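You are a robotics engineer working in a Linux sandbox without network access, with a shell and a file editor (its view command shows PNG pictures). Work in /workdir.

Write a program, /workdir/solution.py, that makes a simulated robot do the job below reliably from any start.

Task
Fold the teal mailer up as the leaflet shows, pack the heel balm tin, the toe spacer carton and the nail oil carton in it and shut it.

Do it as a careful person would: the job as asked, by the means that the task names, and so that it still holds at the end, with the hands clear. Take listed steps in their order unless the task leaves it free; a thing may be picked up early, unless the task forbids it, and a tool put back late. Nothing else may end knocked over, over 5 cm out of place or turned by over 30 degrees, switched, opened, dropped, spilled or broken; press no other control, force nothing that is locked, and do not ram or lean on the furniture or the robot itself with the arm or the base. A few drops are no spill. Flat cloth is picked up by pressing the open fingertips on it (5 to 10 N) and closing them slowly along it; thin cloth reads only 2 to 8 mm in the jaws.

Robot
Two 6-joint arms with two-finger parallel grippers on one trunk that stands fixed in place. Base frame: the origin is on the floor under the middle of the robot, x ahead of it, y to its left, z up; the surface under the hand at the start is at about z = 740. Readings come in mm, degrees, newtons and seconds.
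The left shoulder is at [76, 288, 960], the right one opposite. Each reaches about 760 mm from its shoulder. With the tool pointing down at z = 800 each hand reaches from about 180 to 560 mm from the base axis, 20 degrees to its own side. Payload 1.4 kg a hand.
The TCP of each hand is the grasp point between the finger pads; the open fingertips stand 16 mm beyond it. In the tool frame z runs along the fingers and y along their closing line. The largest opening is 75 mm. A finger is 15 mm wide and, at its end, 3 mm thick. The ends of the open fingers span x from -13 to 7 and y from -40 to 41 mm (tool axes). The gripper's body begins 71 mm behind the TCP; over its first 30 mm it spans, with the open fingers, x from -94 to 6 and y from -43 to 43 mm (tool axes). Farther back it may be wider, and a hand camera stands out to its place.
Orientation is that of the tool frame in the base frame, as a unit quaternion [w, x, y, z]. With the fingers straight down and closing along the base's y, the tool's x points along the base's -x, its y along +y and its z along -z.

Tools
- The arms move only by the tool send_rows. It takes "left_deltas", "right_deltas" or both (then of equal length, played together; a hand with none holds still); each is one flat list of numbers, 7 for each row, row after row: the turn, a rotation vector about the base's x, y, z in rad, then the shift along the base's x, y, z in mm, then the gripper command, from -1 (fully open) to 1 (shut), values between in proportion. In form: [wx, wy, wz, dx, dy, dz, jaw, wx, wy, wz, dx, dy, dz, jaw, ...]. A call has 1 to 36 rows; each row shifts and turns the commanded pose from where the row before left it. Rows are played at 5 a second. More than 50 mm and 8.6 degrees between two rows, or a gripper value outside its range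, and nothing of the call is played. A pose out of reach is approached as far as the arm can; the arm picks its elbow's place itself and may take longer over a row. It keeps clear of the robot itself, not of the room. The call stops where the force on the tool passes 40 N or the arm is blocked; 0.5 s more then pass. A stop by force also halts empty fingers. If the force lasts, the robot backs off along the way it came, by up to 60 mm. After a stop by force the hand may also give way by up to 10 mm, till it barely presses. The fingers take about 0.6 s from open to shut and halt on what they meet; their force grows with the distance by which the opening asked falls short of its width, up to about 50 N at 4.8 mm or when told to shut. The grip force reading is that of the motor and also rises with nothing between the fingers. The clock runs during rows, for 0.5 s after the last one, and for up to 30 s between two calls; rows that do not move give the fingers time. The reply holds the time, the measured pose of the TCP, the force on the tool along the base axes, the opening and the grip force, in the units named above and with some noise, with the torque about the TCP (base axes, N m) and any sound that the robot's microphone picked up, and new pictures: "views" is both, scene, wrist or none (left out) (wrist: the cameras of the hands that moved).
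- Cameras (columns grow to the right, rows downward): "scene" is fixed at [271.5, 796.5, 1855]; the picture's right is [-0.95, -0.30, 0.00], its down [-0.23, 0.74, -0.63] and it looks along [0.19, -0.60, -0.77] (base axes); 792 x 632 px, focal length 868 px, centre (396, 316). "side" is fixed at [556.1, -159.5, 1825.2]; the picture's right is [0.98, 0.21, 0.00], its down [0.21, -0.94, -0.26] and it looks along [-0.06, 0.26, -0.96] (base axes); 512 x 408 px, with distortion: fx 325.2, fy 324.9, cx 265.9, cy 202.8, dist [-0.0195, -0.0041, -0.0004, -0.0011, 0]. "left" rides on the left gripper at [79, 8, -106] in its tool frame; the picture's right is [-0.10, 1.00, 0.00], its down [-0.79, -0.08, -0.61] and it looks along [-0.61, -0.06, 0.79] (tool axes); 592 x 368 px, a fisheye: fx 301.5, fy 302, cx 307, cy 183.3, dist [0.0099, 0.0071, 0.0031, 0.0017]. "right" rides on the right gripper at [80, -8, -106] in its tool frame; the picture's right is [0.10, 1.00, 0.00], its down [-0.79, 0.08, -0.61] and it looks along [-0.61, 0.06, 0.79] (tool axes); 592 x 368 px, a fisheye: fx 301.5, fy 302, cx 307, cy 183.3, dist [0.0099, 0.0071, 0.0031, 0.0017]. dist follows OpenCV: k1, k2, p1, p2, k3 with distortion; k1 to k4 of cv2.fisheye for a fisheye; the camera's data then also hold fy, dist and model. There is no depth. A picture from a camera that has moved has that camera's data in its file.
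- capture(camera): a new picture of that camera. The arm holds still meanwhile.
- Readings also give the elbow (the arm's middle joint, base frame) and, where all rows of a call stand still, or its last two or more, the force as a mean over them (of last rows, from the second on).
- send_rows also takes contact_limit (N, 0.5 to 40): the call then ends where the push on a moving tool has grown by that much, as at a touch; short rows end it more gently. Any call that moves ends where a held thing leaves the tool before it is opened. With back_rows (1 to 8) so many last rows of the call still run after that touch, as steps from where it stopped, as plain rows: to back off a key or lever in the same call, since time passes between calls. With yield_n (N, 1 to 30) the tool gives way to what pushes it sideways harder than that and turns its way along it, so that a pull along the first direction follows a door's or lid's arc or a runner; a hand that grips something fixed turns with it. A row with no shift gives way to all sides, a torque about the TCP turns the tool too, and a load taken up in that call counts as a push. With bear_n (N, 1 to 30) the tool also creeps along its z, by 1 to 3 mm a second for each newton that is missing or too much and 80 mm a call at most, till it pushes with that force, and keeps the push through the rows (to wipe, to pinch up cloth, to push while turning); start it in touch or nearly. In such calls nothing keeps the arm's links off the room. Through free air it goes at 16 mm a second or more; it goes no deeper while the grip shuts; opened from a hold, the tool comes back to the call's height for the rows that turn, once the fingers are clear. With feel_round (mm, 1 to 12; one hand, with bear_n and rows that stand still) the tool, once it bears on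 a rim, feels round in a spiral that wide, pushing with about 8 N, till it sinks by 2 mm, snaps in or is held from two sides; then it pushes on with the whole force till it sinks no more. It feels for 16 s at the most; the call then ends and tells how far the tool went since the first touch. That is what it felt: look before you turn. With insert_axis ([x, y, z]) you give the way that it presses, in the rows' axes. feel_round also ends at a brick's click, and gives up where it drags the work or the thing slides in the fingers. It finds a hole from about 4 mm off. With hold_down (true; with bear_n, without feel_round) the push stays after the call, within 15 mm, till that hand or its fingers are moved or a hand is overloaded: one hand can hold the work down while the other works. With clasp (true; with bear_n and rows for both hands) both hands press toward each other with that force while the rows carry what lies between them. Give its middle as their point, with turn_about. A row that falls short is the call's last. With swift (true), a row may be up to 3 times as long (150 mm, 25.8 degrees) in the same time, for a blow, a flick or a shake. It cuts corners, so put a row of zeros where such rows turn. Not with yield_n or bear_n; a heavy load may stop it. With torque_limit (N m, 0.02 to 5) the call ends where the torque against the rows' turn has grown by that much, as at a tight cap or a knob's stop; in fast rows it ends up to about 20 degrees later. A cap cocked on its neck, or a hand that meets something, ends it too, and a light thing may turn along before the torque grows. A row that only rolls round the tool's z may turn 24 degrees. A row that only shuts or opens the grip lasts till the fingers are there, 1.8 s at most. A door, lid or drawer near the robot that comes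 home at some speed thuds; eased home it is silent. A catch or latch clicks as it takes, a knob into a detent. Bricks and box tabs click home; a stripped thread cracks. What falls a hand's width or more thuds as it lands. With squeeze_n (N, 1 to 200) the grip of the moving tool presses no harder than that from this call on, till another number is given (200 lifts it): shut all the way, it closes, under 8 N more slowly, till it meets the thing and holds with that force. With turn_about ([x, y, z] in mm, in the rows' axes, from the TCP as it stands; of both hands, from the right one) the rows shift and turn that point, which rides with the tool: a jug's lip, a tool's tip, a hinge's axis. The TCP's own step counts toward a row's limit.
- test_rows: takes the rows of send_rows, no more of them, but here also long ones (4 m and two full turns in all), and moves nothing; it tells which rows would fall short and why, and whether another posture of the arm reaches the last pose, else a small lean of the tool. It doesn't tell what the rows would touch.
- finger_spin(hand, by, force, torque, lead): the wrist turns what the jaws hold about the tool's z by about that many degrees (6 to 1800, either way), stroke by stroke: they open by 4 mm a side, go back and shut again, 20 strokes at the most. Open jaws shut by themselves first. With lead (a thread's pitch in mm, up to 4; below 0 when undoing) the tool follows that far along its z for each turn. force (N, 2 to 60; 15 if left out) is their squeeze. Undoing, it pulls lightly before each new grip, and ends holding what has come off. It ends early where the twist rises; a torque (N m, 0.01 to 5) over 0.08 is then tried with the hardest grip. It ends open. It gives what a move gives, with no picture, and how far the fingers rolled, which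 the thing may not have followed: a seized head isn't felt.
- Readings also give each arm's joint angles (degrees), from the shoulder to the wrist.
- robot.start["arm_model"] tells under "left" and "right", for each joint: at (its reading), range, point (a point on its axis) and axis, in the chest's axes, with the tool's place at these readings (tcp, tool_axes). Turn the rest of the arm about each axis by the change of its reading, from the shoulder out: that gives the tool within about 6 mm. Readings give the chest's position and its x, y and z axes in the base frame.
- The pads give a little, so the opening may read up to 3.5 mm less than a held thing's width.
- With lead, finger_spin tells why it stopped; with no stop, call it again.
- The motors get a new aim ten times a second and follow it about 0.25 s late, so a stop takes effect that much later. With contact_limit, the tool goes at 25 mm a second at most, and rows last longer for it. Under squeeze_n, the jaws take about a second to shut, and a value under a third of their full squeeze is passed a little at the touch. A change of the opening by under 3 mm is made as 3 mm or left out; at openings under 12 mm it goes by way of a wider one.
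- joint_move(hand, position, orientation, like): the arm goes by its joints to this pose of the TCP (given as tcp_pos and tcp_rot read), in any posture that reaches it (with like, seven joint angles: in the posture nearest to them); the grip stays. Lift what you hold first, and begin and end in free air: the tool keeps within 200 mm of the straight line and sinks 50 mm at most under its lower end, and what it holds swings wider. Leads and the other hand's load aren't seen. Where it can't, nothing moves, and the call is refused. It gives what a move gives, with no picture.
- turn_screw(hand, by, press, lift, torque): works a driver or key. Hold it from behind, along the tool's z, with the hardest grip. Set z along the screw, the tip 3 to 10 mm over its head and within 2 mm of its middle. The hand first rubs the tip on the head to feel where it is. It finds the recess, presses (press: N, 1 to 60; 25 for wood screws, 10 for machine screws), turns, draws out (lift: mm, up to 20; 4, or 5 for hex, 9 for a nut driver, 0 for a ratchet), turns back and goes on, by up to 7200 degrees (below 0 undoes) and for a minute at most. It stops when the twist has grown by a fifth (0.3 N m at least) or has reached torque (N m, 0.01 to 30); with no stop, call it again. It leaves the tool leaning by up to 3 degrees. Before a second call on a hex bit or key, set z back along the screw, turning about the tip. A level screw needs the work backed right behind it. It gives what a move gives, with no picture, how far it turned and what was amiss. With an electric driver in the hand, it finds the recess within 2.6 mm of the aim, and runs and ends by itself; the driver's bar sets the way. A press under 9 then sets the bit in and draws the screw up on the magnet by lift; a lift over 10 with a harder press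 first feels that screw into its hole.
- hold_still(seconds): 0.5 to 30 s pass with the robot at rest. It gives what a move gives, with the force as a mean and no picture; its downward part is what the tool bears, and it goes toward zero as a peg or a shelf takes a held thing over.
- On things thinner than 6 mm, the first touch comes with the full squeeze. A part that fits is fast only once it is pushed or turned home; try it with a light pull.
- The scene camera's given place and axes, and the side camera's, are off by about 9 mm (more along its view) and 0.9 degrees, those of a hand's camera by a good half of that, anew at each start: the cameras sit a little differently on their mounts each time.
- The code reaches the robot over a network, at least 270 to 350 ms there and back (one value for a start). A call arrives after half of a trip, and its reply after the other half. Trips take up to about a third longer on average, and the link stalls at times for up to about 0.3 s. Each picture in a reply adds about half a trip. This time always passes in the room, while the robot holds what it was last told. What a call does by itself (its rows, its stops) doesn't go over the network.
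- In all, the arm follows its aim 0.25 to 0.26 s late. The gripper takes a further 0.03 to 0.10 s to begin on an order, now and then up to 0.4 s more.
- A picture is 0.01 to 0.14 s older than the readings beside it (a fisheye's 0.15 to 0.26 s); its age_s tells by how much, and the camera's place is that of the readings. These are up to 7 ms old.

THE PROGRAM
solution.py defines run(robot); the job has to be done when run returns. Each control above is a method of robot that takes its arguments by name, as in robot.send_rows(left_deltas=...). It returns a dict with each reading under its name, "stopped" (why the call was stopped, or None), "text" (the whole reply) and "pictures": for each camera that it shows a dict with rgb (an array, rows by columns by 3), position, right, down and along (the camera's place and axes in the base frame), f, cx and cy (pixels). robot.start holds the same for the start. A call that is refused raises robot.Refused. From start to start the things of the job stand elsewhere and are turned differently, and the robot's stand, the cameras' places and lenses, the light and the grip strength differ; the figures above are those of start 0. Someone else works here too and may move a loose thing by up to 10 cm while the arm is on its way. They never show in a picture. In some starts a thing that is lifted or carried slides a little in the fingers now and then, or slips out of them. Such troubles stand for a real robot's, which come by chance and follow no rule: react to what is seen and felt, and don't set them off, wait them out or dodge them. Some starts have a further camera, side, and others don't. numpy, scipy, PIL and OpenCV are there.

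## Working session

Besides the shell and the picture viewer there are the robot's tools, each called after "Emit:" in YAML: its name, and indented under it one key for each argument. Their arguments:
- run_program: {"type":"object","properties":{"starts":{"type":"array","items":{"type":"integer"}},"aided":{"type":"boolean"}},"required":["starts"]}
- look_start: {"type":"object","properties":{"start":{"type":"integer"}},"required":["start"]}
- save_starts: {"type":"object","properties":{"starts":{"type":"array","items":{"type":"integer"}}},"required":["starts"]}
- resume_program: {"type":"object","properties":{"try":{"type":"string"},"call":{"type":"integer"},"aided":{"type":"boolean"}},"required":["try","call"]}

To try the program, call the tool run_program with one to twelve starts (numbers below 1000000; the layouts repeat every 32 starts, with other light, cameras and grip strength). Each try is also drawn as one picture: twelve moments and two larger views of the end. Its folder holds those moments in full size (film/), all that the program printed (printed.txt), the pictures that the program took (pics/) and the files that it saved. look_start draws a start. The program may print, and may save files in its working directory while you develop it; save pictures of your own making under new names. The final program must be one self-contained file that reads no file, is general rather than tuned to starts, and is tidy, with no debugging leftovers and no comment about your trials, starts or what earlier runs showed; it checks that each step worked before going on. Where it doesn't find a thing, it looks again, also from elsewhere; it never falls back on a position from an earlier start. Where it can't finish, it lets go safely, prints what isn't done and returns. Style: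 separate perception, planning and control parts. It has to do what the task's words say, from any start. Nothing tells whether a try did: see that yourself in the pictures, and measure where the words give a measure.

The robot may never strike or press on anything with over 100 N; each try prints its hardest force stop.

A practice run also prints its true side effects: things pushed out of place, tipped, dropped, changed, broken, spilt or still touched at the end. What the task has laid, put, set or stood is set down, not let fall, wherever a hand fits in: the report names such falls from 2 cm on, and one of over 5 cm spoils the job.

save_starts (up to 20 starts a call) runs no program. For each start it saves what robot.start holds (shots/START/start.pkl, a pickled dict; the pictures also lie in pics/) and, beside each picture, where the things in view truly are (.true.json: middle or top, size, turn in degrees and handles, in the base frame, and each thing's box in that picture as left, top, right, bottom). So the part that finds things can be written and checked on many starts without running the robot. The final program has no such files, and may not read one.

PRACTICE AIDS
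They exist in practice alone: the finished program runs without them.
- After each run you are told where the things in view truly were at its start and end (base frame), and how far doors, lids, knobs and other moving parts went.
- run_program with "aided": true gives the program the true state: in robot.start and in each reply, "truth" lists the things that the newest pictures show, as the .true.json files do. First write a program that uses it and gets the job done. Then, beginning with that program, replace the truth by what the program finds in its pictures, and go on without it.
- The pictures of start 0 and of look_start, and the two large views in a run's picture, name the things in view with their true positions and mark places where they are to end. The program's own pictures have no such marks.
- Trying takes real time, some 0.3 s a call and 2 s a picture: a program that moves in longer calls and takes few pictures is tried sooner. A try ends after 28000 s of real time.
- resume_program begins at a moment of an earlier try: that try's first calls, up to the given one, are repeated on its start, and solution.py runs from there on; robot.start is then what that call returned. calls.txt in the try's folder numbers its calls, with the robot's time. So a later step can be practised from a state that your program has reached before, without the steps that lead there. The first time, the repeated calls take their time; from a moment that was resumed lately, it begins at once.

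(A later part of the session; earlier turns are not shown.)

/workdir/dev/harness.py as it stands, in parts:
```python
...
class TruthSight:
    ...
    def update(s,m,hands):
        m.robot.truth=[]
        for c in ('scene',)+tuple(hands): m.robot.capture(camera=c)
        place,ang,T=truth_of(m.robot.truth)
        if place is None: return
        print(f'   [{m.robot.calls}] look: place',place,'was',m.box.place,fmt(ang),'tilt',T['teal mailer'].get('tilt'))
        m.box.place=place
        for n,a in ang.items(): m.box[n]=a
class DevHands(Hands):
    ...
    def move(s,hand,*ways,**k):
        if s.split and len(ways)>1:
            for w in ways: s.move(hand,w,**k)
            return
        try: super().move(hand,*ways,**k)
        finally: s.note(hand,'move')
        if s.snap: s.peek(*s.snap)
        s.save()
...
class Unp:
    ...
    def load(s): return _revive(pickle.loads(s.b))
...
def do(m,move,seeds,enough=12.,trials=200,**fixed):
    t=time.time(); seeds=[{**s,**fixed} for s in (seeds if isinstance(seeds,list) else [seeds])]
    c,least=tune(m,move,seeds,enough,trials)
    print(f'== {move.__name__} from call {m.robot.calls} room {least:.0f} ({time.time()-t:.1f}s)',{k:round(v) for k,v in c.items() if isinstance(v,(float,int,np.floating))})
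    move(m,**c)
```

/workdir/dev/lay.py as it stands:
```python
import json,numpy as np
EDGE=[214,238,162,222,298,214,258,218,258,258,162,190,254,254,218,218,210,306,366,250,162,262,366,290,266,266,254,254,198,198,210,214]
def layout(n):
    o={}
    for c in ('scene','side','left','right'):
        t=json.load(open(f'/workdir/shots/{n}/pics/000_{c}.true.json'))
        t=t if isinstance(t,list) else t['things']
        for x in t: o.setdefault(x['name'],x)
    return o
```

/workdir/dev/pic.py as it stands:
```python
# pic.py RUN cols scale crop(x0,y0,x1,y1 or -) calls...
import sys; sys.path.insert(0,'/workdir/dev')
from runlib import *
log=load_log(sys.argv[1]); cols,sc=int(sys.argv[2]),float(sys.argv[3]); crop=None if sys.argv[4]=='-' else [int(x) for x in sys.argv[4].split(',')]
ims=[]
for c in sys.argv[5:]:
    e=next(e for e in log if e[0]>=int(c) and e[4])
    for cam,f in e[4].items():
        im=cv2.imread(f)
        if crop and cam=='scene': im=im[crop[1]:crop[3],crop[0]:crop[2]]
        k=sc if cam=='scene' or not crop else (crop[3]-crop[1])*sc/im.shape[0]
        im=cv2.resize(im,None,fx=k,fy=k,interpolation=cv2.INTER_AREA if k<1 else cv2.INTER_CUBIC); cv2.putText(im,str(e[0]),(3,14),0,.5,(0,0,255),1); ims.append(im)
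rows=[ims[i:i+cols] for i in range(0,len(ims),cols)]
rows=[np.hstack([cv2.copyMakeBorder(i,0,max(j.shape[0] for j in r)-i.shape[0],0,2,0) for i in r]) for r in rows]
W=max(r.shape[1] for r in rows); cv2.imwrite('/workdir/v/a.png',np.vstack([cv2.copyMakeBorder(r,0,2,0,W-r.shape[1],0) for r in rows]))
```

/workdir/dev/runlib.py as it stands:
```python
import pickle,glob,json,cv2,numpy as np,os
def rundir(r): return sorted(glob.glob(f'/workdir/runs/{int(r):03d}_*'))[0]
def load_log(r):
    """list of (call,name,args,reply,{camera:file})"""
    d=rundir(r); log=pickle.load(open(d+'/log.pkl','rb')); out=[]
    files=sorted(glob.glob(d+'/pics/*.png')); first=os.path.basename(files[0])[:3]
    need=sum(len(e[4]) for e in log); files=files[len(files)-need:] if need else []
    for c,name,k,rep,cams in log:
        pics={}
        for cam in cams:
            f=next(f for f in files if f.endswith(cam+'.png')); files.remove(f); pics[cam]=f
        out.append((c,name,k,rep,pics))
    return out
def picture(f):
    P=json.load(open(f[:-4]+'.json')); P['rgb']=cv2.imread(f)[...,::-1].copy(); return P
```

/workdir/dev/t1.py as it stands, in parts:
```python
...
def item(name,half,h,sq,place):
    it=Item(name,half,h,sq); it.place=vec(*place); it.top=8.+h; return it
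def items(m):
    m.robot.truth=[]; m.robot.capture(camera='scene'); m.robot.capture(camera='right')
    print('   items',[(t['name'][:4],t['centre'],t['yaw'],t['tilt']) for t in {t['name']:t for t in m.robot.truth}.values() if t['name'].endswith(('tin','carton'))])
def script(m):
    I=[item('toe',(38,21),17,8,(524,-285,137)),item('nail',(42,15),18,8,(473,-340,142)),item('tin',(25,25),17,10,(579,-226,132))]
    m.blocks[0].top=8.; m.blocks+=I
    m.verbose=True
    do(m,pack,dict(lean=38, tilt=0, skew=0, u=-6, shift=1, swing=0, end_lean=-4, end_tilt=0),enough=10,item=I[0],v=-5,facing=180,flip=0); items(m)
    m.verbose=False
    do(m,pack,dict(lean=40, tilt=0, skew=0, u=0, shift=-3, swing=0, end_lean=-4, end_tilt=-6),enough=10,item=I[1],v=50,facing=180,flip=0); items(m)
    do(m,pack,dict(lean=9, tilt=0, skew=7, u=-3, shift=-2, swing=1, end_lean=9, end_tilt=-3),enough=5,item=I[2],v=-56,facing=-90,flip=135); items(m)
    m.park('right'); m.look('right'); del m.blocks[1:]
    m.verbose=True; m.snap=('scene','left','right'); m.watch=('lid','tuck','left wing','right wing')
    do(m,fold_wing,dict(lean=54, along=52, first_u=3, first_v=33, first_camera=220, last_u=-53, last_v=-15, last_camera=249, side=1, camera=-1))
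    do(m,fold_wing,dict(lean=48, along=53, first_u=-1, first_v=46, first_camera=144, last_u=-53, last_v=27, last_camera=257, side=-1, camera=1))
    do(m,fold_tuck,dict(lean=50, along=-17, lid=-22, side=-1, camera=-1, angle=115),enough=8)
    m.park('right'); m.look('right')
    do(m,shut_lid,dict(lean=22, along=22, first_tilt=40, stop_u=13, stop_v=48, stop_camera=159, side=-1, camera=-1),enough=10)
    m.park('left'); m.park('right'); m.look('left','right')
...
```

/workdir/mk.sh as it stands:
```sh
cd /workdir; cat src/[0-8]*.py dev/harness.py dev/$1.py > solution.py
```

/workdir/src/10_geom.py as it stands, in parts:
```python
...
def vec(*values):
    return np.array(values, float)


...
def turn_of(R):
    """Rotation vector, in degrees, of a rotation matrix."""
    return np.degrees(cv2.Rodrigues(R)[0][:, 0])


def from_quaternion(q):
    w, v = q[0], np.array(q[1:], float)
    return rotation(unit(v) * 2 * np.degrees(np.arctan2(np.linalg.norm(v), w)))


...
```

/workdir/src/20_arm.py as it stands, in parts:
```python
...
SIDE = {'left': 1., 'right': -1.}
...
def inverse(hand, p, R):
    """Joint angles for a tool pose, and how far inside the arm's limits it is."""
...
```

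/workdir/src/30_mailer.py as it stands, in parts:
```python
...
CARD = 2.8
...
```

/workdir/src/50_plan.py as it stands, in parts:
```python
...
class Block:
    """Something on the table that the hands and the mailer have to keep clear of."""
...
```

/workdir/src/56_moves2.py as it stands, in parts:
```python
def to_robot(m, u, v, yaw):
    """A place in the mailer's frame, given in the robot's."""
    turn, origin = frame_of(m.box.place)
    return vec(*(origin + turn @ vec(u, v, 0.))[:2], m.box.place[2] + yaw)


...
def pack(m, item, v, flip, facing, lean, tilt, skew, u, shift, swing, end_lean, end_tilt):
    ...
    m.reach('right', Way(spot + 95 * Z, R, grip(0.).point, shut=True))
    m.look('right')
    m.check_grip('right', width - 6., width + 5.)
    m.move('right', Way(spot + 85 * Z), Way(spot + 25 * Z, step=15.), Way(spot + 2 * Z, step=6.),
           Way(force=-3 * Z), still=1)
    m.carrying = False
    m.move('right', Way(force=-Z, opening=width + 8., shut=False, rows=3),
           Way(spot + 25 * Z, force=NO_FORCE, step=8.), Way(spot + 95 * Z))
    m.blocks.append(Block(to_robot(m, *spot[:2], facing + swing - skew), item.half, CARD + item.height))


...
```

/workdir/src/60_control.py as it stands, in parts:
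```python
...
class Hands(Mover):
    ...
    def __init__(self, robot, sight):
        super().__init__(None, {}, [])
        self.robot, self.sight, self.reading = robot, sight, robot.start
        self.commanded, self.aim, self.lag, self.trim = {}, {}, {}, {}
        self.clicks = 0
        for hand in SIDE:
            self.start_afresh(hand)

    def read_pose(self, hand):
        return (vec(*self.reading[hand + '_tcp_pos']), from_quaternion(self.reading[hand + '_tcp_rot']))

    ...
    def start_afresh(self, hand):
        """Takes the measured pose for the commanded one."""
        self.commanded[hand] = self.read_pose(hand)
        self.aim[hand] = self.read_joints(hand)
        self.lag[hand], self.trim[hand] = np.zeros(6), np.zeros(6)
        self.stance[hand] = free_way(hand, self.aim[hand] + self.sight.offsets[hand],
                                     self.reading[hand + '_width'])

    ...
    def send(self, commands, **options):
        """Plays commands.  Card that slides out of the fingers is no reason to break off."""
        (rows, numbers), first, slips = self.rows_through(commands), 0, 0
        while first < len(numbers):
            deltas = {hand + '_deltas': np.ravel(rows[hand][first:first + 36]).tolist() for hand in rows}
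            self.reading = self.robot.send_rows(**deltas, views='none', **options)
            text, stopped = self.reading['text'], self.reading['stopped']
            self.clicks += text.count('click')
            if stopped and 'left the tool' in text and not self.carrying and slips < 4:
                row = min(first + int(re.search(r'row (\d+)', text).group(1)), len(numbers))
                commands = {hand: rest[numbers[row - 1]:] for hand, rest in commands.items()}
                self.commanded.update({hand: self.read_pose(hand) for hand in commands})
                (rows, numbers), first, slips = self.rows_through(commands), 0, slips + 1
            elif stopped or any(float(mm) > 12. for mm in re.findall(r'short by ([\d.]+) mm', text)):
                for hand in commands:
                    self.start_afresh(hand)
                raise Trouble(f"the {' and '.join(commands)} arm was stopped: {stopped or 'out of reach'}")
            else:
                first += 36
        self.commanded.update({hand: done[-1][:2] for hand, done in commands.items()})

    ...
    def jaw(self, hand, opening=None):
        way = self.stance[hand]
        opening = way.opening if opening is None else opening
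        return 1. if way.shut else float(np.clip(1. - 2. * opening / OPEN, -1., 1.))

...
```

Emit:
resume_program:
  try: "036_start0"
  call: 294
  aided: true

```text
start 0: the program ran to its end; ended at 477 s after 31 calls; force stops 0; side effects: none; picture: runs/037_start0/film.png
truly, at the start (base frame, mm): teal mailer middle [357.0, 34.0, 741.0], turned -76.0 degrees; heel balm tin middle [579.0, -226.0, 756.0], turned 132.0 degrees; teal mailer inside top [360.0, 35.0, 743.0], turned -76.0 degrees; toe spacer carton middle [524.0, -285.0, 756.0], turned 137.0 degrees; nail oil carton middle [473.0, -340.0, 757.0], turned 142.0 degrees; teal mailer front wall middle [266.0, 12.0, 741.0], turned to 0.0 degrees (shut 90.0, open 0.0); teal mailer left outer wall middle [325.0, 165.0, 741.0], turned to 0.0 degrees (shut 90.0, open 0.0); teal mailer left front ear middle [237.0, 136.0, 741.0], turned to -0.0 degrees (shut 90.0, open 0.0); teal mailer back wall middle [447.0, 56.0, 741.0], turned to -0.0 degrees (shut 90.0, open 0.0); teal mailer left wall top middle [316.0, 199.0, 741.0], turned to 0.0 degrees (shut 90.0, open 0.0); teal mailer left back ear middle [415.0, 180.0, 741.0], turned to 0.0 degrees (shut 90.0, open 0.0); teal mailer left inner wall middle [308.0, 232.0, 741.0], turned to 0.0 degrees (shut 90.0, open 0.0); teal mailer right outer wall middle [389.0, -97.0, 741.0], turned to 0.0 degrees (shut 90.0, open 0.0); teal mailer right front ear middle [298.0, -111.0, 741.0], turned to -0.0 degrees (shut 90.0, open 0.0); teal mailer right inner wall middle [405.0, -164.0, 741.0], turned to 0.0 degrees (shut 90.0, open 0.0); teal mailer right back ear middle [476.0, -68.0, 741.0], turned to 0.0 degrees (shut 90.0, open 0.0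)
truly, at the end (base frame, mm): teal mailer middle [452.0, 94.0, 741.0], turned -88.0 degrees; heel balm tin middle [579.0, -226.0, 756.0], turned 132.0 degrees; teal mailer inside top [456.0, 95.0, 743.0], turned -88.0 degrees; toe spacer carton middle [467.0, 74.0, 751.0], turned 176.0 degrees; nail oil carton middle [463.0, 125.0, 759.0], turned -161.0 degrees; order board middle [526.0, -283.0, 744.0], turned 137.0 degrees; teal mailer right lid wing middle [517.0, -18.0, 865.0], turned to 0.1 degrees (shut 90.0, open 0.0); teal mailer right back ear middle [490.0, -4.0, 772.0], turned to 89.6 degrees (shut 90.0, open 0.0); teal mailer right wall top middle [456.0, -6.0, 805.0], turned to 78.6 degrees (shut 90.0, open 0.0); teal mailer right outer wall middle [456.0, -9.0, 773.0], turned to 89.7 degrees (shut 90.0, open 0.0); teal mailer right inner wall middle [456.0, -2.0, 775.0], turned to 100.6 degrees (shut 90.0, open 0.0); teal mailer right front ear middle [422.0, -7.0, 772.0], turned to 89.6 degrees (shut 90.0, open 0.0); teal mailer left wall top middle [447.0, 195.0, 805.0], turned to 82.3 degrees (shut 90.0, open 0.0); teal mailer left lid wing middle [507.0, 212.0, 865.0], turned to 0.6 degrees (shut 90.0, open 0.0); teal mailer left front ear middle [413.0, 193.0, 772.0], turned to 89.5 degrees (shut 90.0, open 0.0); teal mailer left outer wall middle [447.0, 198.0, 773.0], turned to 89.6 degrees (shut 90.0, open 0.0)
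truly, parts that move: teal mailer front wall turns from 90 (shut) to 0 (open) degrees: 0 at the start, 0 to 89.4 on the way, 89.4 at the end; teal mailer left outer wall turns from 90 (shut) to 0 (open) degrees: 0 at the start, 0 to 90.3 on the way, 89.6 at the end; teal mailer left front ear turns from 90 (shut) to 0 (open) degrees: -0 at the start, -0 to 89.8 on the way, 89.5 at the end; teal mailer back wall turns from 90 (shut) to 0 (open) degrees: -0 at the start, -0 to 90.6 on the way, 89.9 at the end; teal mailer left wall top turns from 90 (shut) to 0 (open) degrees: 0 at the start, 0 to 98.1 on the way, 82.3 at the end; teal mailer left back ear turns from 90 (shut) to 0 (open) degrees: 0 at the start, 0 to 89.8 on the way, 89.5 at the end; teal mailer left inner wall turns from 90 (shut) to 0 (open) degrees: 0 at the start, 0 to 107.5 on the way, 96.9 at the end; teal mailer right outer wall turns from 90 (shut) to 0 (open) degrees: 0 at the start, 0 to 90.4 on the way, 89.7 at the end
[298] look: place [400.3  85.    4. ] was [400.5  85.1   4.4] LFE=90 LO=90 LT=82 LI=97 RBE=90 RO=90 RT=79 RI=101 tilt 0
299 move r at [  97.6 -377.7   10. ] short [7.4 0.4 0.7] F [ 1.9 -0.   0.5] w 71.7
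300 move r at [  97.6 -377.7   10. ] short [ 8.4 -0.3  2. ] F [ 0.6 -0.1  0.8] w 42.2
301 move r at [  97.6 -377.7   70. ] short [-7.4 -1.9 -8.3] F [ 1.9 -0.9 -1.5] w 42.2
303 travel r at [-6.4 -3.8 97.9] short [-30.    6.8 -10.6] F [-0.1 -0.6  0.6] w 42.0
   [305] look: place [420.3  79.2  11.6] was [400.3  85.    4. ] fr=89 ba=90 LT=82 RFE=90 RO=90 RT=79 RI=101 tilt 0
306 move r at [-6.4 -3.8  4.9] short [-3.5 11.6  0.9] F [0.6 1.1 3.2] w 41.8
307 move r at [-6.4 -3.8 97.9] short [-11.4   7.7   4.5] F [-0.3 -0.3 -3. ] w 49.9
   items [('heel', [579.0, -226.0, 756.0], 132.0, 0), ('toe ', [438.0, 61.0, 751.0], -175.0, 0), ('nail', [473.0, -340.0, 757.0], 142.0, 0)]
== pack from call 309 room -0 (1.2s) {'lean': 43, 'tilt': 0, 'skew': 3, 'u': 5, 'shift': -4, 'swing': 3, 'end_lean': -3, 'end_tilt': 2, 'v': 50, 'facing': 180, 'flip': 0}
   [313] look: place [421.  80.  12.] was [420.3  79.2  11.6] LFE=90 LO=90 LT=82 LI=97 RFE=90 RO=90 RT=79 RI=101 tilt 0
   [320] look: place [426.7  81.3  11.7] was [421.  80.  12.] fr=89 ba=90 LFE=90 LBE=90 LO=90 LT=82 LI=97 RT=79 RI=101 tilt 24
   items [('heel', [579.0, -226.0, 756.0], 132.0, 0), ('toe ', [467.0, 74.0, 751.0], 176.0, 0), ('nail', [463.0, 125.0, 759.0], -161.0, 39)]
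== pack from call 324 room 5 (0.5s) {'lean': 15, 'tilt': 2, 'skew': -1, 'u': 7, 'shift': -4, 'swing': -3, 'end_lean': 6, 'end_tilt': 6, 'v': -56, 'facing': -90, 'flip': 135}
   TEXT 325 ['right hand out of reach, approached as far as the arm can: row 18 (row 18: joint 4 at its end (1 is at the shoulder); short by 19.0 mm and 6.0 degrees)']
ile "solution.py", line 1310, in reach
    self.travel(hand, way.following(free_way(hand, PARK, self.stance[hand].opening), self.box.place))
    ~~~~~~~~~~~^^^^^^^^^^^^^^^^^^^^^^^^^^^^^^^^^^^^^^^^^^^^^^^^^^^^^^^^^^^^^^^^^^^^^^^^^^^^^^^^^^^^^^
  File "solution.py", line 1424, in travel
    try: super().travel(hand,goal)
         ~~~~~~~~~~~~~~^^^^^^^^^^^
  File "solution.py", line 1303, in travel
    self.send({hand: commands + commands[-1:] * 2})
    ~~~~~~~~~^^^^^^^^^^^^^^^^^^^^^^^^^^^^^^^^^^^^^^
  File "solution.py", line 1261, in send
    raise Trouble(f"the {' and '.join(commands)} arm was stopped: {stopped or 'out of reach'}")
<run_path>.Trouble: the right arm was stopped: out of reach

calls 325 time 477.0
```

```bash
cd /workdir && cat > /tmp/a.py <<'E'
exec(open('/workdir/dev/off.py').read())
exec(open('/workdir/dev/harness.py').read())
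marks=pickle.load(open('/workdir/runs/037_start0/marks.pkl','rb'))
log={l[0]:l for l in pickle.load(open('/workdir/runs/037_start0/log.pkl','rb'))}
for c in sorted(marks):
    if c<294 or c not in log or log[c][1]!='send_rows': continue
    d=Unp(marks[c]).load(); r=log[c][3]
    qc=inverse('right',*d['commanded']['right'])[0]
    print(c,len(log[c][2]['right_deltas'])//7,'aim',d['aim']['right'],'cmd-aim',qc-d['aim']['right'],'meas-cmd',inverse('right',vec(*r['right_tcp_pos']),from_quaternion(r['right_tcp_rot']))[0]-qc,'trim',d['trim']['right'], r['time_s'])
E
python3 /tmp/a.py; python3 dev/pic.py 037 3 0.7 - 304 305 319 320 322 323
```

```text
296 3 aim [  8.5  32.  103.5  17.1 117.8  49.4] cmd-aim [-1.   2.2  0.5 -0.8  1.4 -1. ] meas-cmd [ 3.  -3.4 -0.4 -2.2  3.   2.4] trim [-2.5  2.5  0.9  0.7 -0.2 -2.5] 418.4
299 9 aim [  8.5  39.7 106.6   6.3 117.8  49.4] cmd-aim [-2.2  4.2  1.9  1.1 -0.5 -2.1] meas-cmd [ 3.4 -4.6  0.3 -2.5  3.8  3.1] trim [-2.5  2.5  0.9  0.7 -0.2 -2.5] 421.9
300 9 aim [  8.5  39.7 106.6   6.3 117.8  49.4] cmd-aim [-2.2  4.2  1.9  1.1 -0.5 -2.1] meas-cmd [ 3.4 -4.6  0.5 -2.8  3.7  3.1] trim [-2.5  2.5  0.9  0.7 -0.2 -2.5] 426.1
301 6 aim [  8.5  32.  103.5  17.1 117.8  49.4] cmd-aim [-2.2  1.8  0.5  1.   0.2 -2.1] meas-cmd [ 3.6 -1.9 -1.1 -1.7  3.5  3.2] trim [-2.5  2.5  0.9  0.7 -0.2 -2.5] 428.1
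303 3 aim [ 53.1  39.7  81.6  33.8 113.2  48.8] cmd-aim [-2.8  3.1  0.5  0.4 -0.6 -2.9] meas-cmd [ 0.4 -2.8 -2.  -2.9  2.1  1. ] trim [-1.3  2.5  2.1  1.9 -1.4 -1.3] 434.4
306 12 aim [ 50.6  50.1  86.   18.  112.2  46.3] cmd-aim [-1.6  4.3  3.1  2.2 -2.3 -1.7] meas-cmd [ 0.4 -5.  -1.1 -4.   2.6  1.1] trim [-1.3  2.5  2.1  1.9 -1.4 -1.3] 438.6
307 9 aim [ 50.6  41.1  79.3  33.7 112.2  46.3] cmd-aim [-1.6  1.8  1.7  2.2 -1.8 -1.7] meas-cmd [ 0.2 -0.7 -2.4 -3.1  2.   0.8] trim [-1.3  2.5  2.1  1.9 -1.4 -1.3] 441.2
311 3 aim [  0.7  18.6 127.8  -4.2 111.3  32.6] cmd-aim [-1.6  3.1  2.6  1.6 -1.8 -1.7] meas-cmd [ 3.9 -4.9 -0.7 -1.1  2.8  4.5] trim [-2.5  3.7  0.9  1.7 -2.1 -2.5] 448.8
314 9 aim [  0.7  29.5 130.6 -17.9 111.3  32.6] cmd-aim [-2.8  5.3  1.9  2.4 -3.1 -2.9] meas-cmd [ 3.8 -6.5  1.1 -3.1  2.7  4.4] trim [-2.5  3.7  0.9  1.7 -2.1 -2.5] 452.3
315 9 aim [  0.7  29.5 130.6 -17.9 111.3  32.6] cmd-aim [-2.8  5.3  1.9  2.4 -3.1 -2.9] meas-cmd [ 3.8 -6.5  1.1 -3.2  2.4  4.4] trim [-2.5  3.7  0.9  1.7 -2.1 -2.5] 456.8
316 6 aim [  0.7  18.6 127.8  -4.2 111.3  32.6] cmd-aim [-2.8  3.   0.5  2.  -2.5 -2.9] meas-cmd [ 3.7 -3.3  0.4 -2.4  2.   4. ] trim [-2.5  3.7  0.9  1.7 -2.1 -2.5] 458.8
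318 3 aim [ 54.8  45.5  74.3  26.9 113.   36.1] cmd-aim [-2.2  4.3  0.5  1.4 -2.5 -2.9] meas-cmd [-0.5 -1.9 -2.2 -3.3  0.5  0.6] trim [-1.3  2.5  2.1  2.9 -0.9 -1.3] 464.3
321 12 aim [ 54.3  55.4  78.5  12.6 112.8  35.6] cmd-aim [-1.6  4.4  3.2  3.5 -1.9 -1.7] meas-cmd [-0.3 -6.3 -1.4 -6.   1.3  0. ] trim [-1.3  2.5  2.1  2.9 -0.9 -1.3] 468.5
322 9 aim [ 54.3  46.6  72.4  27.5 112.8  35.6] cmd-aim [-1.6  1.8  1.7  3.2 -1.3 -1.7] meas-cmd [-0.4 -0.6 -2.2 -3.8  0.5  0. ] trim [-1.3  2.5  2.1  2.9 -0.9 -1.3] 471.1
```

View /workdir/v/a.png

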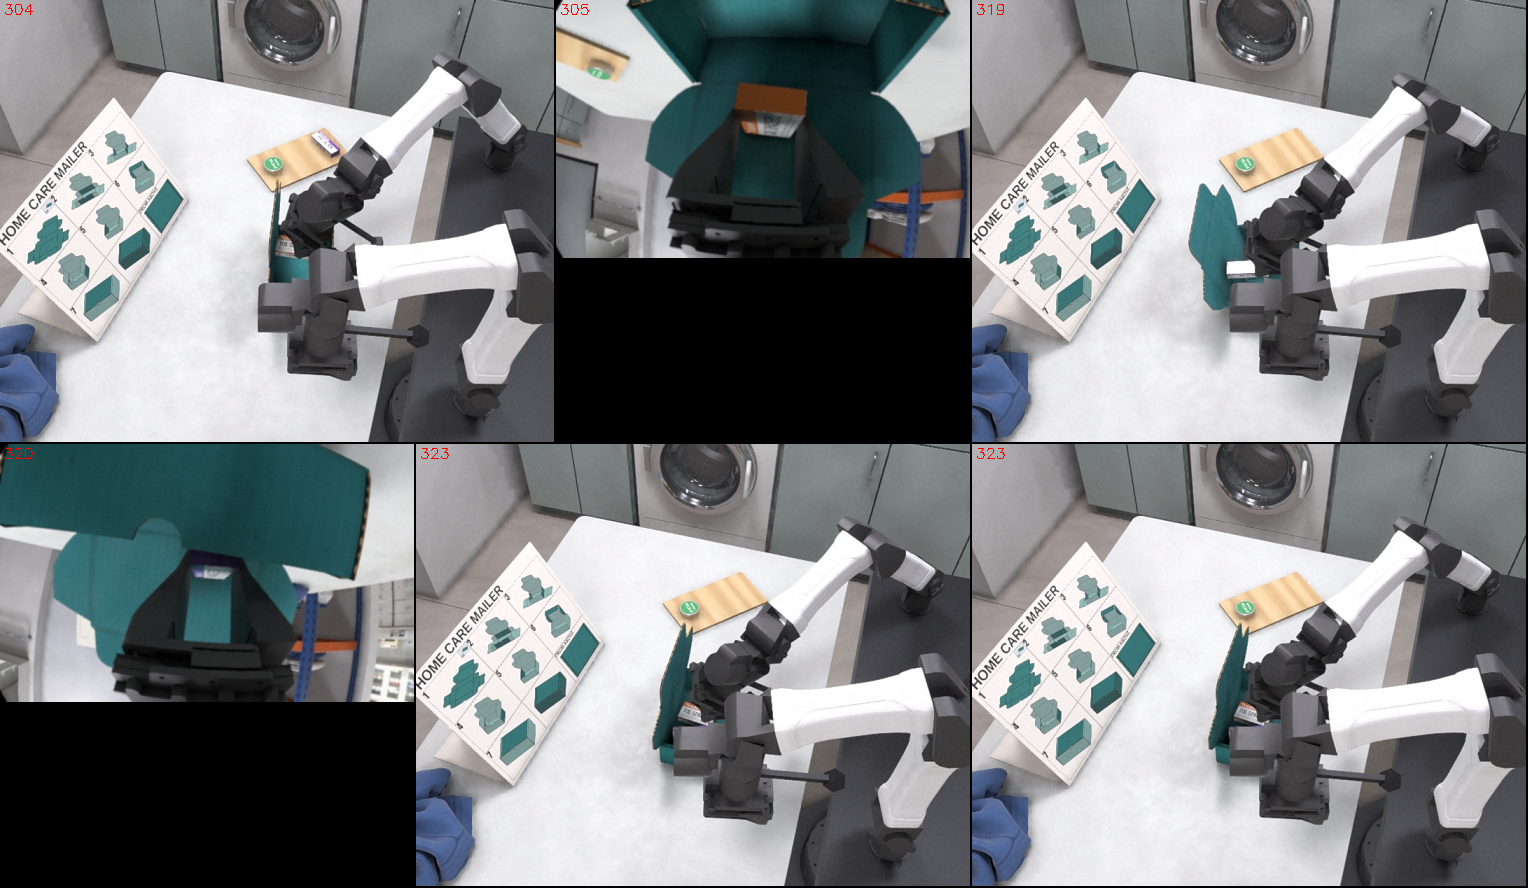

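```bash
cd /workdir && cat > /tmp/a.py <<'E'
exec(open('/workdir/dev/off.py').read())
exec(open('/workdir/dev/harness.py').read())
for run in ('036','037'):
  marks=pickle.load(open(f'/workdir/runs/{run}_start0/marks.pkl','rb'))
  log={l[0]:l for l in pickle.load(open(f'/workdir/runs/{run}_start0/log.pkl','rb'))}
  for c in sorted(marks):
    if c not in log or (run=='036' and c<266) or c>312: continue
    k=c
    while k in log and 'right_tcp_pos' not in log[k][3]: k-=1
    if k not in log: continue
    d=Unp(marks[c]).load(); r=log[k][3]; s=''
    for h in SIDE:
        p,R=d['commanded'][h]; s+=f" {h} {vec(*r[h+'_tcp_pos'])-p} {turn_of(from_quaternion(r[h+'_tcp_rot'])@R.T)}"
    print(run,c,s,r[ 'right_force'])
E
python3 /tmp/a.py
```

```text
036 267  left [-2.7  3.9 -3.9] [0.5 0.5 0.3] right [22.3 21.  33.6] [ 5.2 -5.8 -0.7] [-1.9, -2.6, 11.3]
036 269  left [ 8.8 -4.9  8.8] [-2.1 -2.4 -0.2] right [22.3 21.  33.6] [ 5.2 -5.8 -0.6] [-2.4, -1.8, 10.5]
036 271  left [ 4.4 -2.3  5.8] [-1.  -1.2  0.3] right [22.5 20.8 33.5] [ 5.2 -5.9 -0.6] [-2.6, -2.1, 11.5]
036 274  left [12.3 -6.7 12.5] [-1.  -3.1 -0.1] right [24.3 21.2 35.6] [ 5.3 -6.3 -1. ] [-0.2, -1.9, 0.0]
036 276  left [ 7.6 -2.1  7.5] [-0.7 -2.1  0.2] right [24.6 19.6 35.5] [ 5.1 -6.4 -1.1] [-0.5, -0.6, 0.8]
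036 278  left [-4.4  1.3 -5.7] [ 0.5  0.7 -0.1] right [24.6 19.7 35.5] [ 5.1 -6.4 -1.1] [-0.2, -1.1, 0.3]
036 280  left [-3.8  1.6 -4.7] [0.6 0.5 0.1] right [24.6 19.6 35.5] [ 5.1 -6.4 -1.1] [0.3, -1.5, 0.9]
036 282  left [ 48.9 -17.6  30.3] [ -3.  -11.    0.5] right [24.6 19.4 35.5] [ 5.  -6.4 -1.2] [-0.6, -0.1, 0.5]
036 284  left [23.4 -7.6 13.7] [-1.3 -5.5  0.3] right [24.6 19.4 35.5] [ 5.  -6.4 -1.2] [-0.8, -0.4, 0.2]
036 285  left [ 0.6 -0.1 -1.4] [ 0.2 -0.3 -0.1] right [24.7 19.5 35.5] [ 5.1 -6.4 -1.1] [-0.3, -0.4, 0.4]
036 286  left [ 1.1 -0.3 -1.2] [-0.1  0.1 -0.3] right [24.7 19.6 35.5] [ 5.1 -6.4 -1.3] [0.1, -0.7, 0.0]
036 287  left [-3.   1.9 -3.9] [0.2 0.2 0.1] right [24.6 19.7 35.5] [ 5.1 -6.4 -1.3] [-0.4, 0.1, 0.3]
036 288  left [-3.   1.9 -3.9] [0.2 0.2 0.1] right [20.3 17.3 26.4] [ 4.6 -5.3 -0.6] [1.1, 1.0, -1.8]
036 289  left [-3.   1.8 -3.9] [0.2 0.2 0.1] right [25.2 21.1 30.6] [ 5.2 -6.  -0.4] [1.8, 2.1, -0.9]
036 291  left [-3.   1.9 -3.9] [0.2 0.2 0.1] right [23.6 19.5 27.9] [ 1.4 -6.2 -3.9] [-0.1, 0.4, -1.7]
036 294  left [-3.   1.9 -3.9] [0.2 0.2 0.1] right [23.6 19.5 27.9] [ 1.4 -6.2 -3.9] [-0.1, 0.4, -1.7]
037 296  left [-3.1  1.6 -3.8] [0.2 0.2 0.1] right [18.8 19.7 34.6] [-0.5 -7.4 -0.3] [-3.1, -1.0, 0.9]
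037 298  left [-3.1  1.6 -3.8] [0.2 0.2 0.1] right [18.8 19.7 34.6] [-0.5 -7.4 -0.3] [-3.1, -1.0, 0.9]
037 299  left [-3.1  1.7 -3.7] [0.2 0.2 0.1] right [26.2 20.3 38.6] [-1.2 -8.6 -0.7] [1.9, 0.1, 0.5]
037 300  left [-3.1  1.7 -3.7] [0.2 0.2 0.1] right [25.2 20.9 37.4] [-1.1 -8.5 -0.5] [0.6, -0.1, 0.8]
037 301  left [-3.1  1.7 -3.7] [0.2 0.2 0.1] right [18.8 23.  25.2] [-1.  -6.5 -0.5] [2.0, -0.8, -1.5]
037 303  left [-3.1  1.6 -3.7] [0.2 0.2 0.1] right [19.9 20.4 40.1] [ 5.3 -6.4 -1.4] [-0.1, -0.6, 0.6]
037 305  left [-3.1  1.6 -3.7] [0.2 0.2 0.1] right [19.9 20.4 40.1] [ 5.3 -6.4 -1.4] [-0.1, -0.6, 0.6]
037 306  left [-3.1  1.7 -3.7] [0.2 0.2 0.1] right [31.  30.9 51.6] [ 6.6 -8.4 -1.5] [0.4, 1.2, 3.2]
037 307  left [-3.1  1.7 -3.7] [0.2 0.2 0.1] right [20.6 18.5 23.5] [ 3.9 -5.4 -1.3] [-0.2, -0.3, -3.0]
037 311  left [-3.1  1.6 -3.7] [0.2 0.2 0.1] right [25.  21.  38.4] [ 0.2 -8.3 -1.2] [1.0, -0.3, 0.8]
```

```bash
cd /workdir && python3 - <<'E'
def sub(f,a,b):
    s=open(f).read(); assert s.count(a)==1,(f,a,s.count(a)); open(f,'w').write(s.replace(a,b))
sub('src/60_control.py','''                self.commanded.update({hand: self.read_pose(hand) for hand in commands})
''','''                for hand in SIDE:
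                    commands.setdefault(hand, [(*self.commanded[hand], self.jaw(hand))] * len(numbers))
                    self.commanded[hand] = self.read_pose(hand)
''')
sub('src/60_control.py','''                for hand in commands:
                    self.start_afresh(hand)
''','''                for hand in SIDE if stopped else commands:
                    self.start_afresh(hand)
''')
sub('src/60_control.py',"commands.setdefault(hand, [(*self.commanded[hand], self.jaw(hand))] * len(numbers))","commands.setdefault(hand, [(*self.commanded[hand], self.jaw(hand))] * count)")
sub('src/60_control.py',"""                commands = {hand: rest[numbers[row - 1]:] for hand, rest in commands.items()}
""","""                commands = {hand: rest[numbers[row - 1]:] for hand, rest in commands.items()}
                count = numbers[-1] + 1 - numbers[row - 1]
""")
sub('src/56_moves2.py',"    m.blocks.append(Block(to_robot(m, *spot[:2], facing + swing - skew), item.half, CARD + item.height))\n","    return Block(to_robot(m, *spot[:2], facing + swing - skew), item.half, CARD + item.height)\n")
sub('dev/harness.py',"    move(m,**c)","    return move(m,**c)")
s=open('dev/t1.py').read()
import re
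s=re.sub(r"do\(m,pack,(.*?)\); items",r"b=do(m,pack,\1); m.blocks.append(b); items",s)
s=s.replace("m.blocks+=I\n","m.blocks+=I; m.start_afresh('right')\n")
open('dev/t1.py','w').write(s)
E
sh mk.sh t1 && python3 dev/fake.py 0 | grep -v "true None\|move\|travel" | cut -c1-200
```

```text
== pack from call 294 room 14 (0.0s) {'lean': 38, 'tilt': 0, 'skew': 0, 'u': -6, 'shift': 1, 'swing': 0, 'end_lean': -4, 'end_tilt': 0, 'v': -5, 'facing': 180, 'flip': 0}
   items []
== pack from call 307 room 9 (1.0s) {'lean': 43, 'tilt': -2, 'skew': 5, 'u': -4, 'shift': -1, 'swing': 0, 'end_lean': -9, 'end_tilt': -3, 'v': 50, 'facing': 180, 'flip': 0}
   items []
== pack from call 320 room 5 (0.2s) {'lean': 14, 'tilt': 1, 'skew': 5, 'u': 3, 'shift': -1, 'swing': -1, 'end_lean': 9, 'end_tilt': 5, 'v': -56, 'facing': -90, 'flip': 135}
   items []
== fold_wing from call 336 room 20 (0.0s) {'lean': 54, 'along': 52, 'first_u': 3, 'first_v': 33, 'first_camera': 220, 'last_u': -53, 'last_v': -15, 'last_camera': 249, 'side': 1, 'camera': -1}
== fold_wing from call 368 room 18 (0.0s) {'lean': 48, 'along': 53, 'first_u': -1, 'first_v': 46, 'first_camera': 144, 'last_u': -53, 'last_v': 27, 'last_camera': 257, 'side': -1, 'camera': 1}
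== fold_tuck from call 400 room 12 (0.0s) {'lean': 50, 'along': -17, 'lid': -22, 'side': -1, 'camera': -1, 'angle': 115}
== shut_lid from call 430 room 14 (0.0s) {'lean': 22, 'along': 22, 'first_tilt': 40, 'stop_u': 13, 'stop_v': 48, 'stop_camera': 159, 'side': -1, 'camera': -1}
calls 473 time 263.29999999999944
```

Emit:
resume_program:
  try: "036_start0"
  call: 294
  aided: true

```text
start 0: the program ran to its end; ended at 674 s after 180 calls; force stops 0; side effects: none; picture: runs/038_start0/film.png
truly, at the start (base frame, mm): teal mailer middle [357.0, 34.0, 741.0], turned -76.0 degrees; heel balm tin middle [579.0, -226.0, 756.0], turned 132.0 degrees; teal mailer inside top [360.0, 35.0, 743.0], turned -76.0 degrees; toe spacer carton middle [524.0, -285.0, 756.0], turned 137.0 degrees; nail oil carton middle [473.0, -340.0, 757.0], turned 142.0 degrees; teal mailer front wall middle [266.0, 12.0, 741.0], turned to 0.0 degrees (shut 90.0, open 0.0); teal mailer left outer wall middle [325.0, 165.0, 741.0], turned to 0.0 degrees (shut 90.0, open 0.0); teal mailer left front ear middle [237.0, 136.0, 741.0], turned to -0.0 degrees (shut 90.0, open 0.0); teal mailer back wall middle [447.0, 56.0, 741.0], turned to -0.0 degrees (shut 90.0, open 0.0); teal mailer left wall top middle [316.0, 199.0, 741.0], turned to 0.0 degrees (shut 90.0, open 0.0); teal mailer left back ear middle [415.0, 180.0, 741.0], turned to 0.0 degrees (shut 90.0, open 0.0); teal mailer left inner wall middle [308.0, 232.0, 741.0], turned to 0.0 degrees (shut 90.0, open 0.0); teal mailer right outer wall middle [389.0, -97.0, 741.0], turned to 0.0 degrees (shut 90.0, open 0.0); teal mailer right front ear middle [298.0, -111.0, 741.0], turned to -0.0 degrees (shut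 90.0, open 0.0); teal mailer right inner wall middle [405.0, -164.0, 741.0], turned to 0.0 degrees (shut 90.0, open 0.0); teal mailer right back ear middle [476.0, -68.0, 741.0], turned to 0.0 degrees (shut 90.0, open 0.0)
truly, at the end (base frame, mm): teal mailer middle [392.0, 77.0, 741.0], turned -81.0 degrees; heel balm tin middle [402.0, 11.0, 751.0], turned 134.0 degrees; teal mailer inside top [396.0, 78.0, 743.0], turned -81.0 degrees; toe spacer carton middle [403.0, 72.0, 751.0], turned -169.0 degrees; nail oil carton middle [398.0, 124.0, 752.0], turned -170.0 degrees; teal mailer left wall top middle [377.0, 176.0, 805.0], turned to 82.4 degrees (shut 90.0, open 0.0); teal mailer left lid wing middle [376.0, 166.0, 791.0], turned to 94.9 degrees (shut 90.0, open 0.0); teal mailer left outer wall middle [376.0, 179.0, 773.0], turned to 89.6 degrees (shut 90.0, open 0.0); teal mailer left inner wall middle [377.0, 172.0, 774.0], turned to 96.9 degrees (shut 90.0, open 0.0); teal mailer lid middle [394.0, 77.0, 814.0], turned to 80.4 degrees (shut 90.0, open 0.0); order board middle [526.0, -283.0, 744.0], turned 137.0 degrees; teal mailer tuck flap middle [335.0, 68.0, 796.0], turned to 97.3 degrees (shut 90.0, open 0.0); teal mailer front wall middle [331.0, 68.0, 773.0], turned to 89.2 degrees (shut 90.0, open 0.0); teal mailer back wall middle [453.0, 87.0, 773.0], turned to 90.4 degrees (shut 90.0, open 0.0); teal mailer right wall top middle [408.0, -22.0, 805.0], turned to 78.6 degrees (shut 90.0, open 0.0); teal mailer right outer wall middle [409.0, -25.0, 773.0], turned to 89.7 degrees (shut 90.0, open 0.0)
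truly, parts that move: teal mailer front wall turns from 90 (shut) to 0 (open) degrees: 0 at the start, 0 to 89.5 on the way, 89.2 at the end; teal mailer left outer wall turns from 90 (shut) to 0 (open) degrees: 0 at the start, 0 to 89.6 on the way, 89.6 at the end; teal mailer left front ear turns from 90 (shut) to 0 (open) degrees: -0 at the start, -0 to 89.5 on the way, 89.5 at the end; teal mailer back wall turns from 90 (shut) to 0 (open) degrees: -0 at the start, -0 to 91.2 on the way, 90.4 at the end; teal mailer left wall top turns from 90 (shut) to 0 (open) degrees: 0 at the start, 0 to 82.4 on the way, 82.4 at the end; teal mailer left back ear turns from 90 (shut) to 0 (open) degrees: 0 at the start, 0 to 89.5 on the way, 89.5 at the end; teal mailer left inner wall turns from 90 (shut) to 0 (open) degrees: 0 at the start, 0 to 97 on the way, 96.9 at the end; teal mailer right outer wall turns from 90 (shut) to 0 (open) degrees: 0 at the start, 0 to 89.7 on the way, 89.7 at the end
  78.7   7.9] was [398.8  79.9   7. ] fr=90 ba=90 LFE=90 LBE=90 LO=90 LT=82 LI=97 LW=95 RFE=90 RT=79 tu=58 tilt 0
== shut_lid from call 431 room 13 (0.0s) {'lean': 22, 'along': 22, 'first_tilt': 40, 'stop_u': 13, 'stop_v': 48, 'stop_camera': 159, 'side': -1, 'camera': -1}
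432 travel r at [ 35.4  22.  237. ] short [ 3.6 -5.3 -0.4] F [-1.7 -2.3 -0.3] w 34.1
   [434] look: place [398.   78.7   7.9] was [398.   78.7   7.9] fr=90 ba=90 LFE=90 LO=90 LT=82 LI=97 LW=95 RT=79 RI=101 RW=95 tu=58 tilt 0
435 move r at [-49.1  22.  128.6] short [ -9.1  -5.6 -13.9] F [0.8 0.7 4.8] w 34.1
     [438] true [398.   78.7   7.9] li=38 LW=95 RW=95 tu=94 tilt 0 | plan li=46 tu=84 LW=95 RW=95
439 travel l at [88.2 22.  79.9] short [ 1.4  5.6 -1.6] F [-4.7  0.4  0.7] w 0.0
   [441] look: place [398.   78.7   7.9] was [398.   78.7   7.9] fr=90 ba=91 li=38 LO=90 LT=82 LI=97 LW=95 RT=79 RI=101 RW=95 tu=94 tilt 0
442 move l at [63.9 22.  49.9] short [1.3 1.  3.1] F [ 6.5 -0.7 -2.4] w 0.0
     [445] true [398.   78.7   7.9] li=38 LW=95 RW=95 tu=93 tilt 0 | plan li=38 tu=94 LW=95 RW=95
446 move r at [-44.7  22.   95.6] short [ -8.8  -2.6 -15.9] F [-3.1  0.6  5.5] w 34.8
     [449] true [398.   78.5   7.8] li=46 LW=95 RW=95 tu=128 tilt 0 | plan li=57 tu=118 LW=95 RW=95
450 move r at [-51.3  22.   71. ] short [-13.2  -0.2 -20.6] F [-4.2 -2.1  3.9] w 33.9
     [453] true [396.   77.    8.4] li=53 LW=95 RW=95 tu=136 tilt 0 | plan li=70 tu=114 LW=95 RW=95
454 move r at [-37.7  22.   81.2] short [-3.  -0.3  1.3] F [-1.5 -2.5  3.1] w 45.5
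     [457] true [392.3  77.3   9. ] li=80 LW=95 RW=95 tu=98 tilt 0 | plan li=80 tu=98 LW=95 RW=95
458 move l at [86.9 22.  79.9] short [ 2.2 -2.4  0.8] F [-8.8  0.8  0.2] w 0.0
     [461] true [392.3  77.3   9. ] li=80 LW=95 RW=95 tu=98 tilt 0 | plan li=80 tu=98 LW=95 RW=95
462 move r at [-39.1  22.   63.9] short [ -4.6   0.7 -13.9] F [-4.8 -3.6 21.5] w 48.6
     [465] true [392.3  77.3   9. ] li=80 LW=95 RW=96 tu=98 tilt 0 | plan li=90 tu=90 LW=95 RW=95
466 move r at [-46.8   7.  110.2] short [-0.9  0.8  0.2] F [ 3.5  4.1 -1.2] w 48.4
     [469] true [392.3  77.3   9. ] li=80 LW=95 RW=95 tu=97 tilt 0 | plan li=90 tu=90 LW=95 RW=95
470 travel l at [-78.1 293.8 222.3] short [ 2.3 -2.1  2.4] F [ 2.1 -1.   0.8] w 0.0
471 travel r at [-176.3 -417.6  222.3] short [ 1.8  1.9 -4.1] F [ 1.3 -0.4  0.3] w 48.4
   [474] look: place [392.4  77.2   9.1] was [398.   78.7   7.9] fr=89 ba=90 li=80 LO=90 LT=82 LI=97 LW=95 RFE=90 RO=90 RT=79 tu=97 tilt 0
calls 474 time 672.6
```

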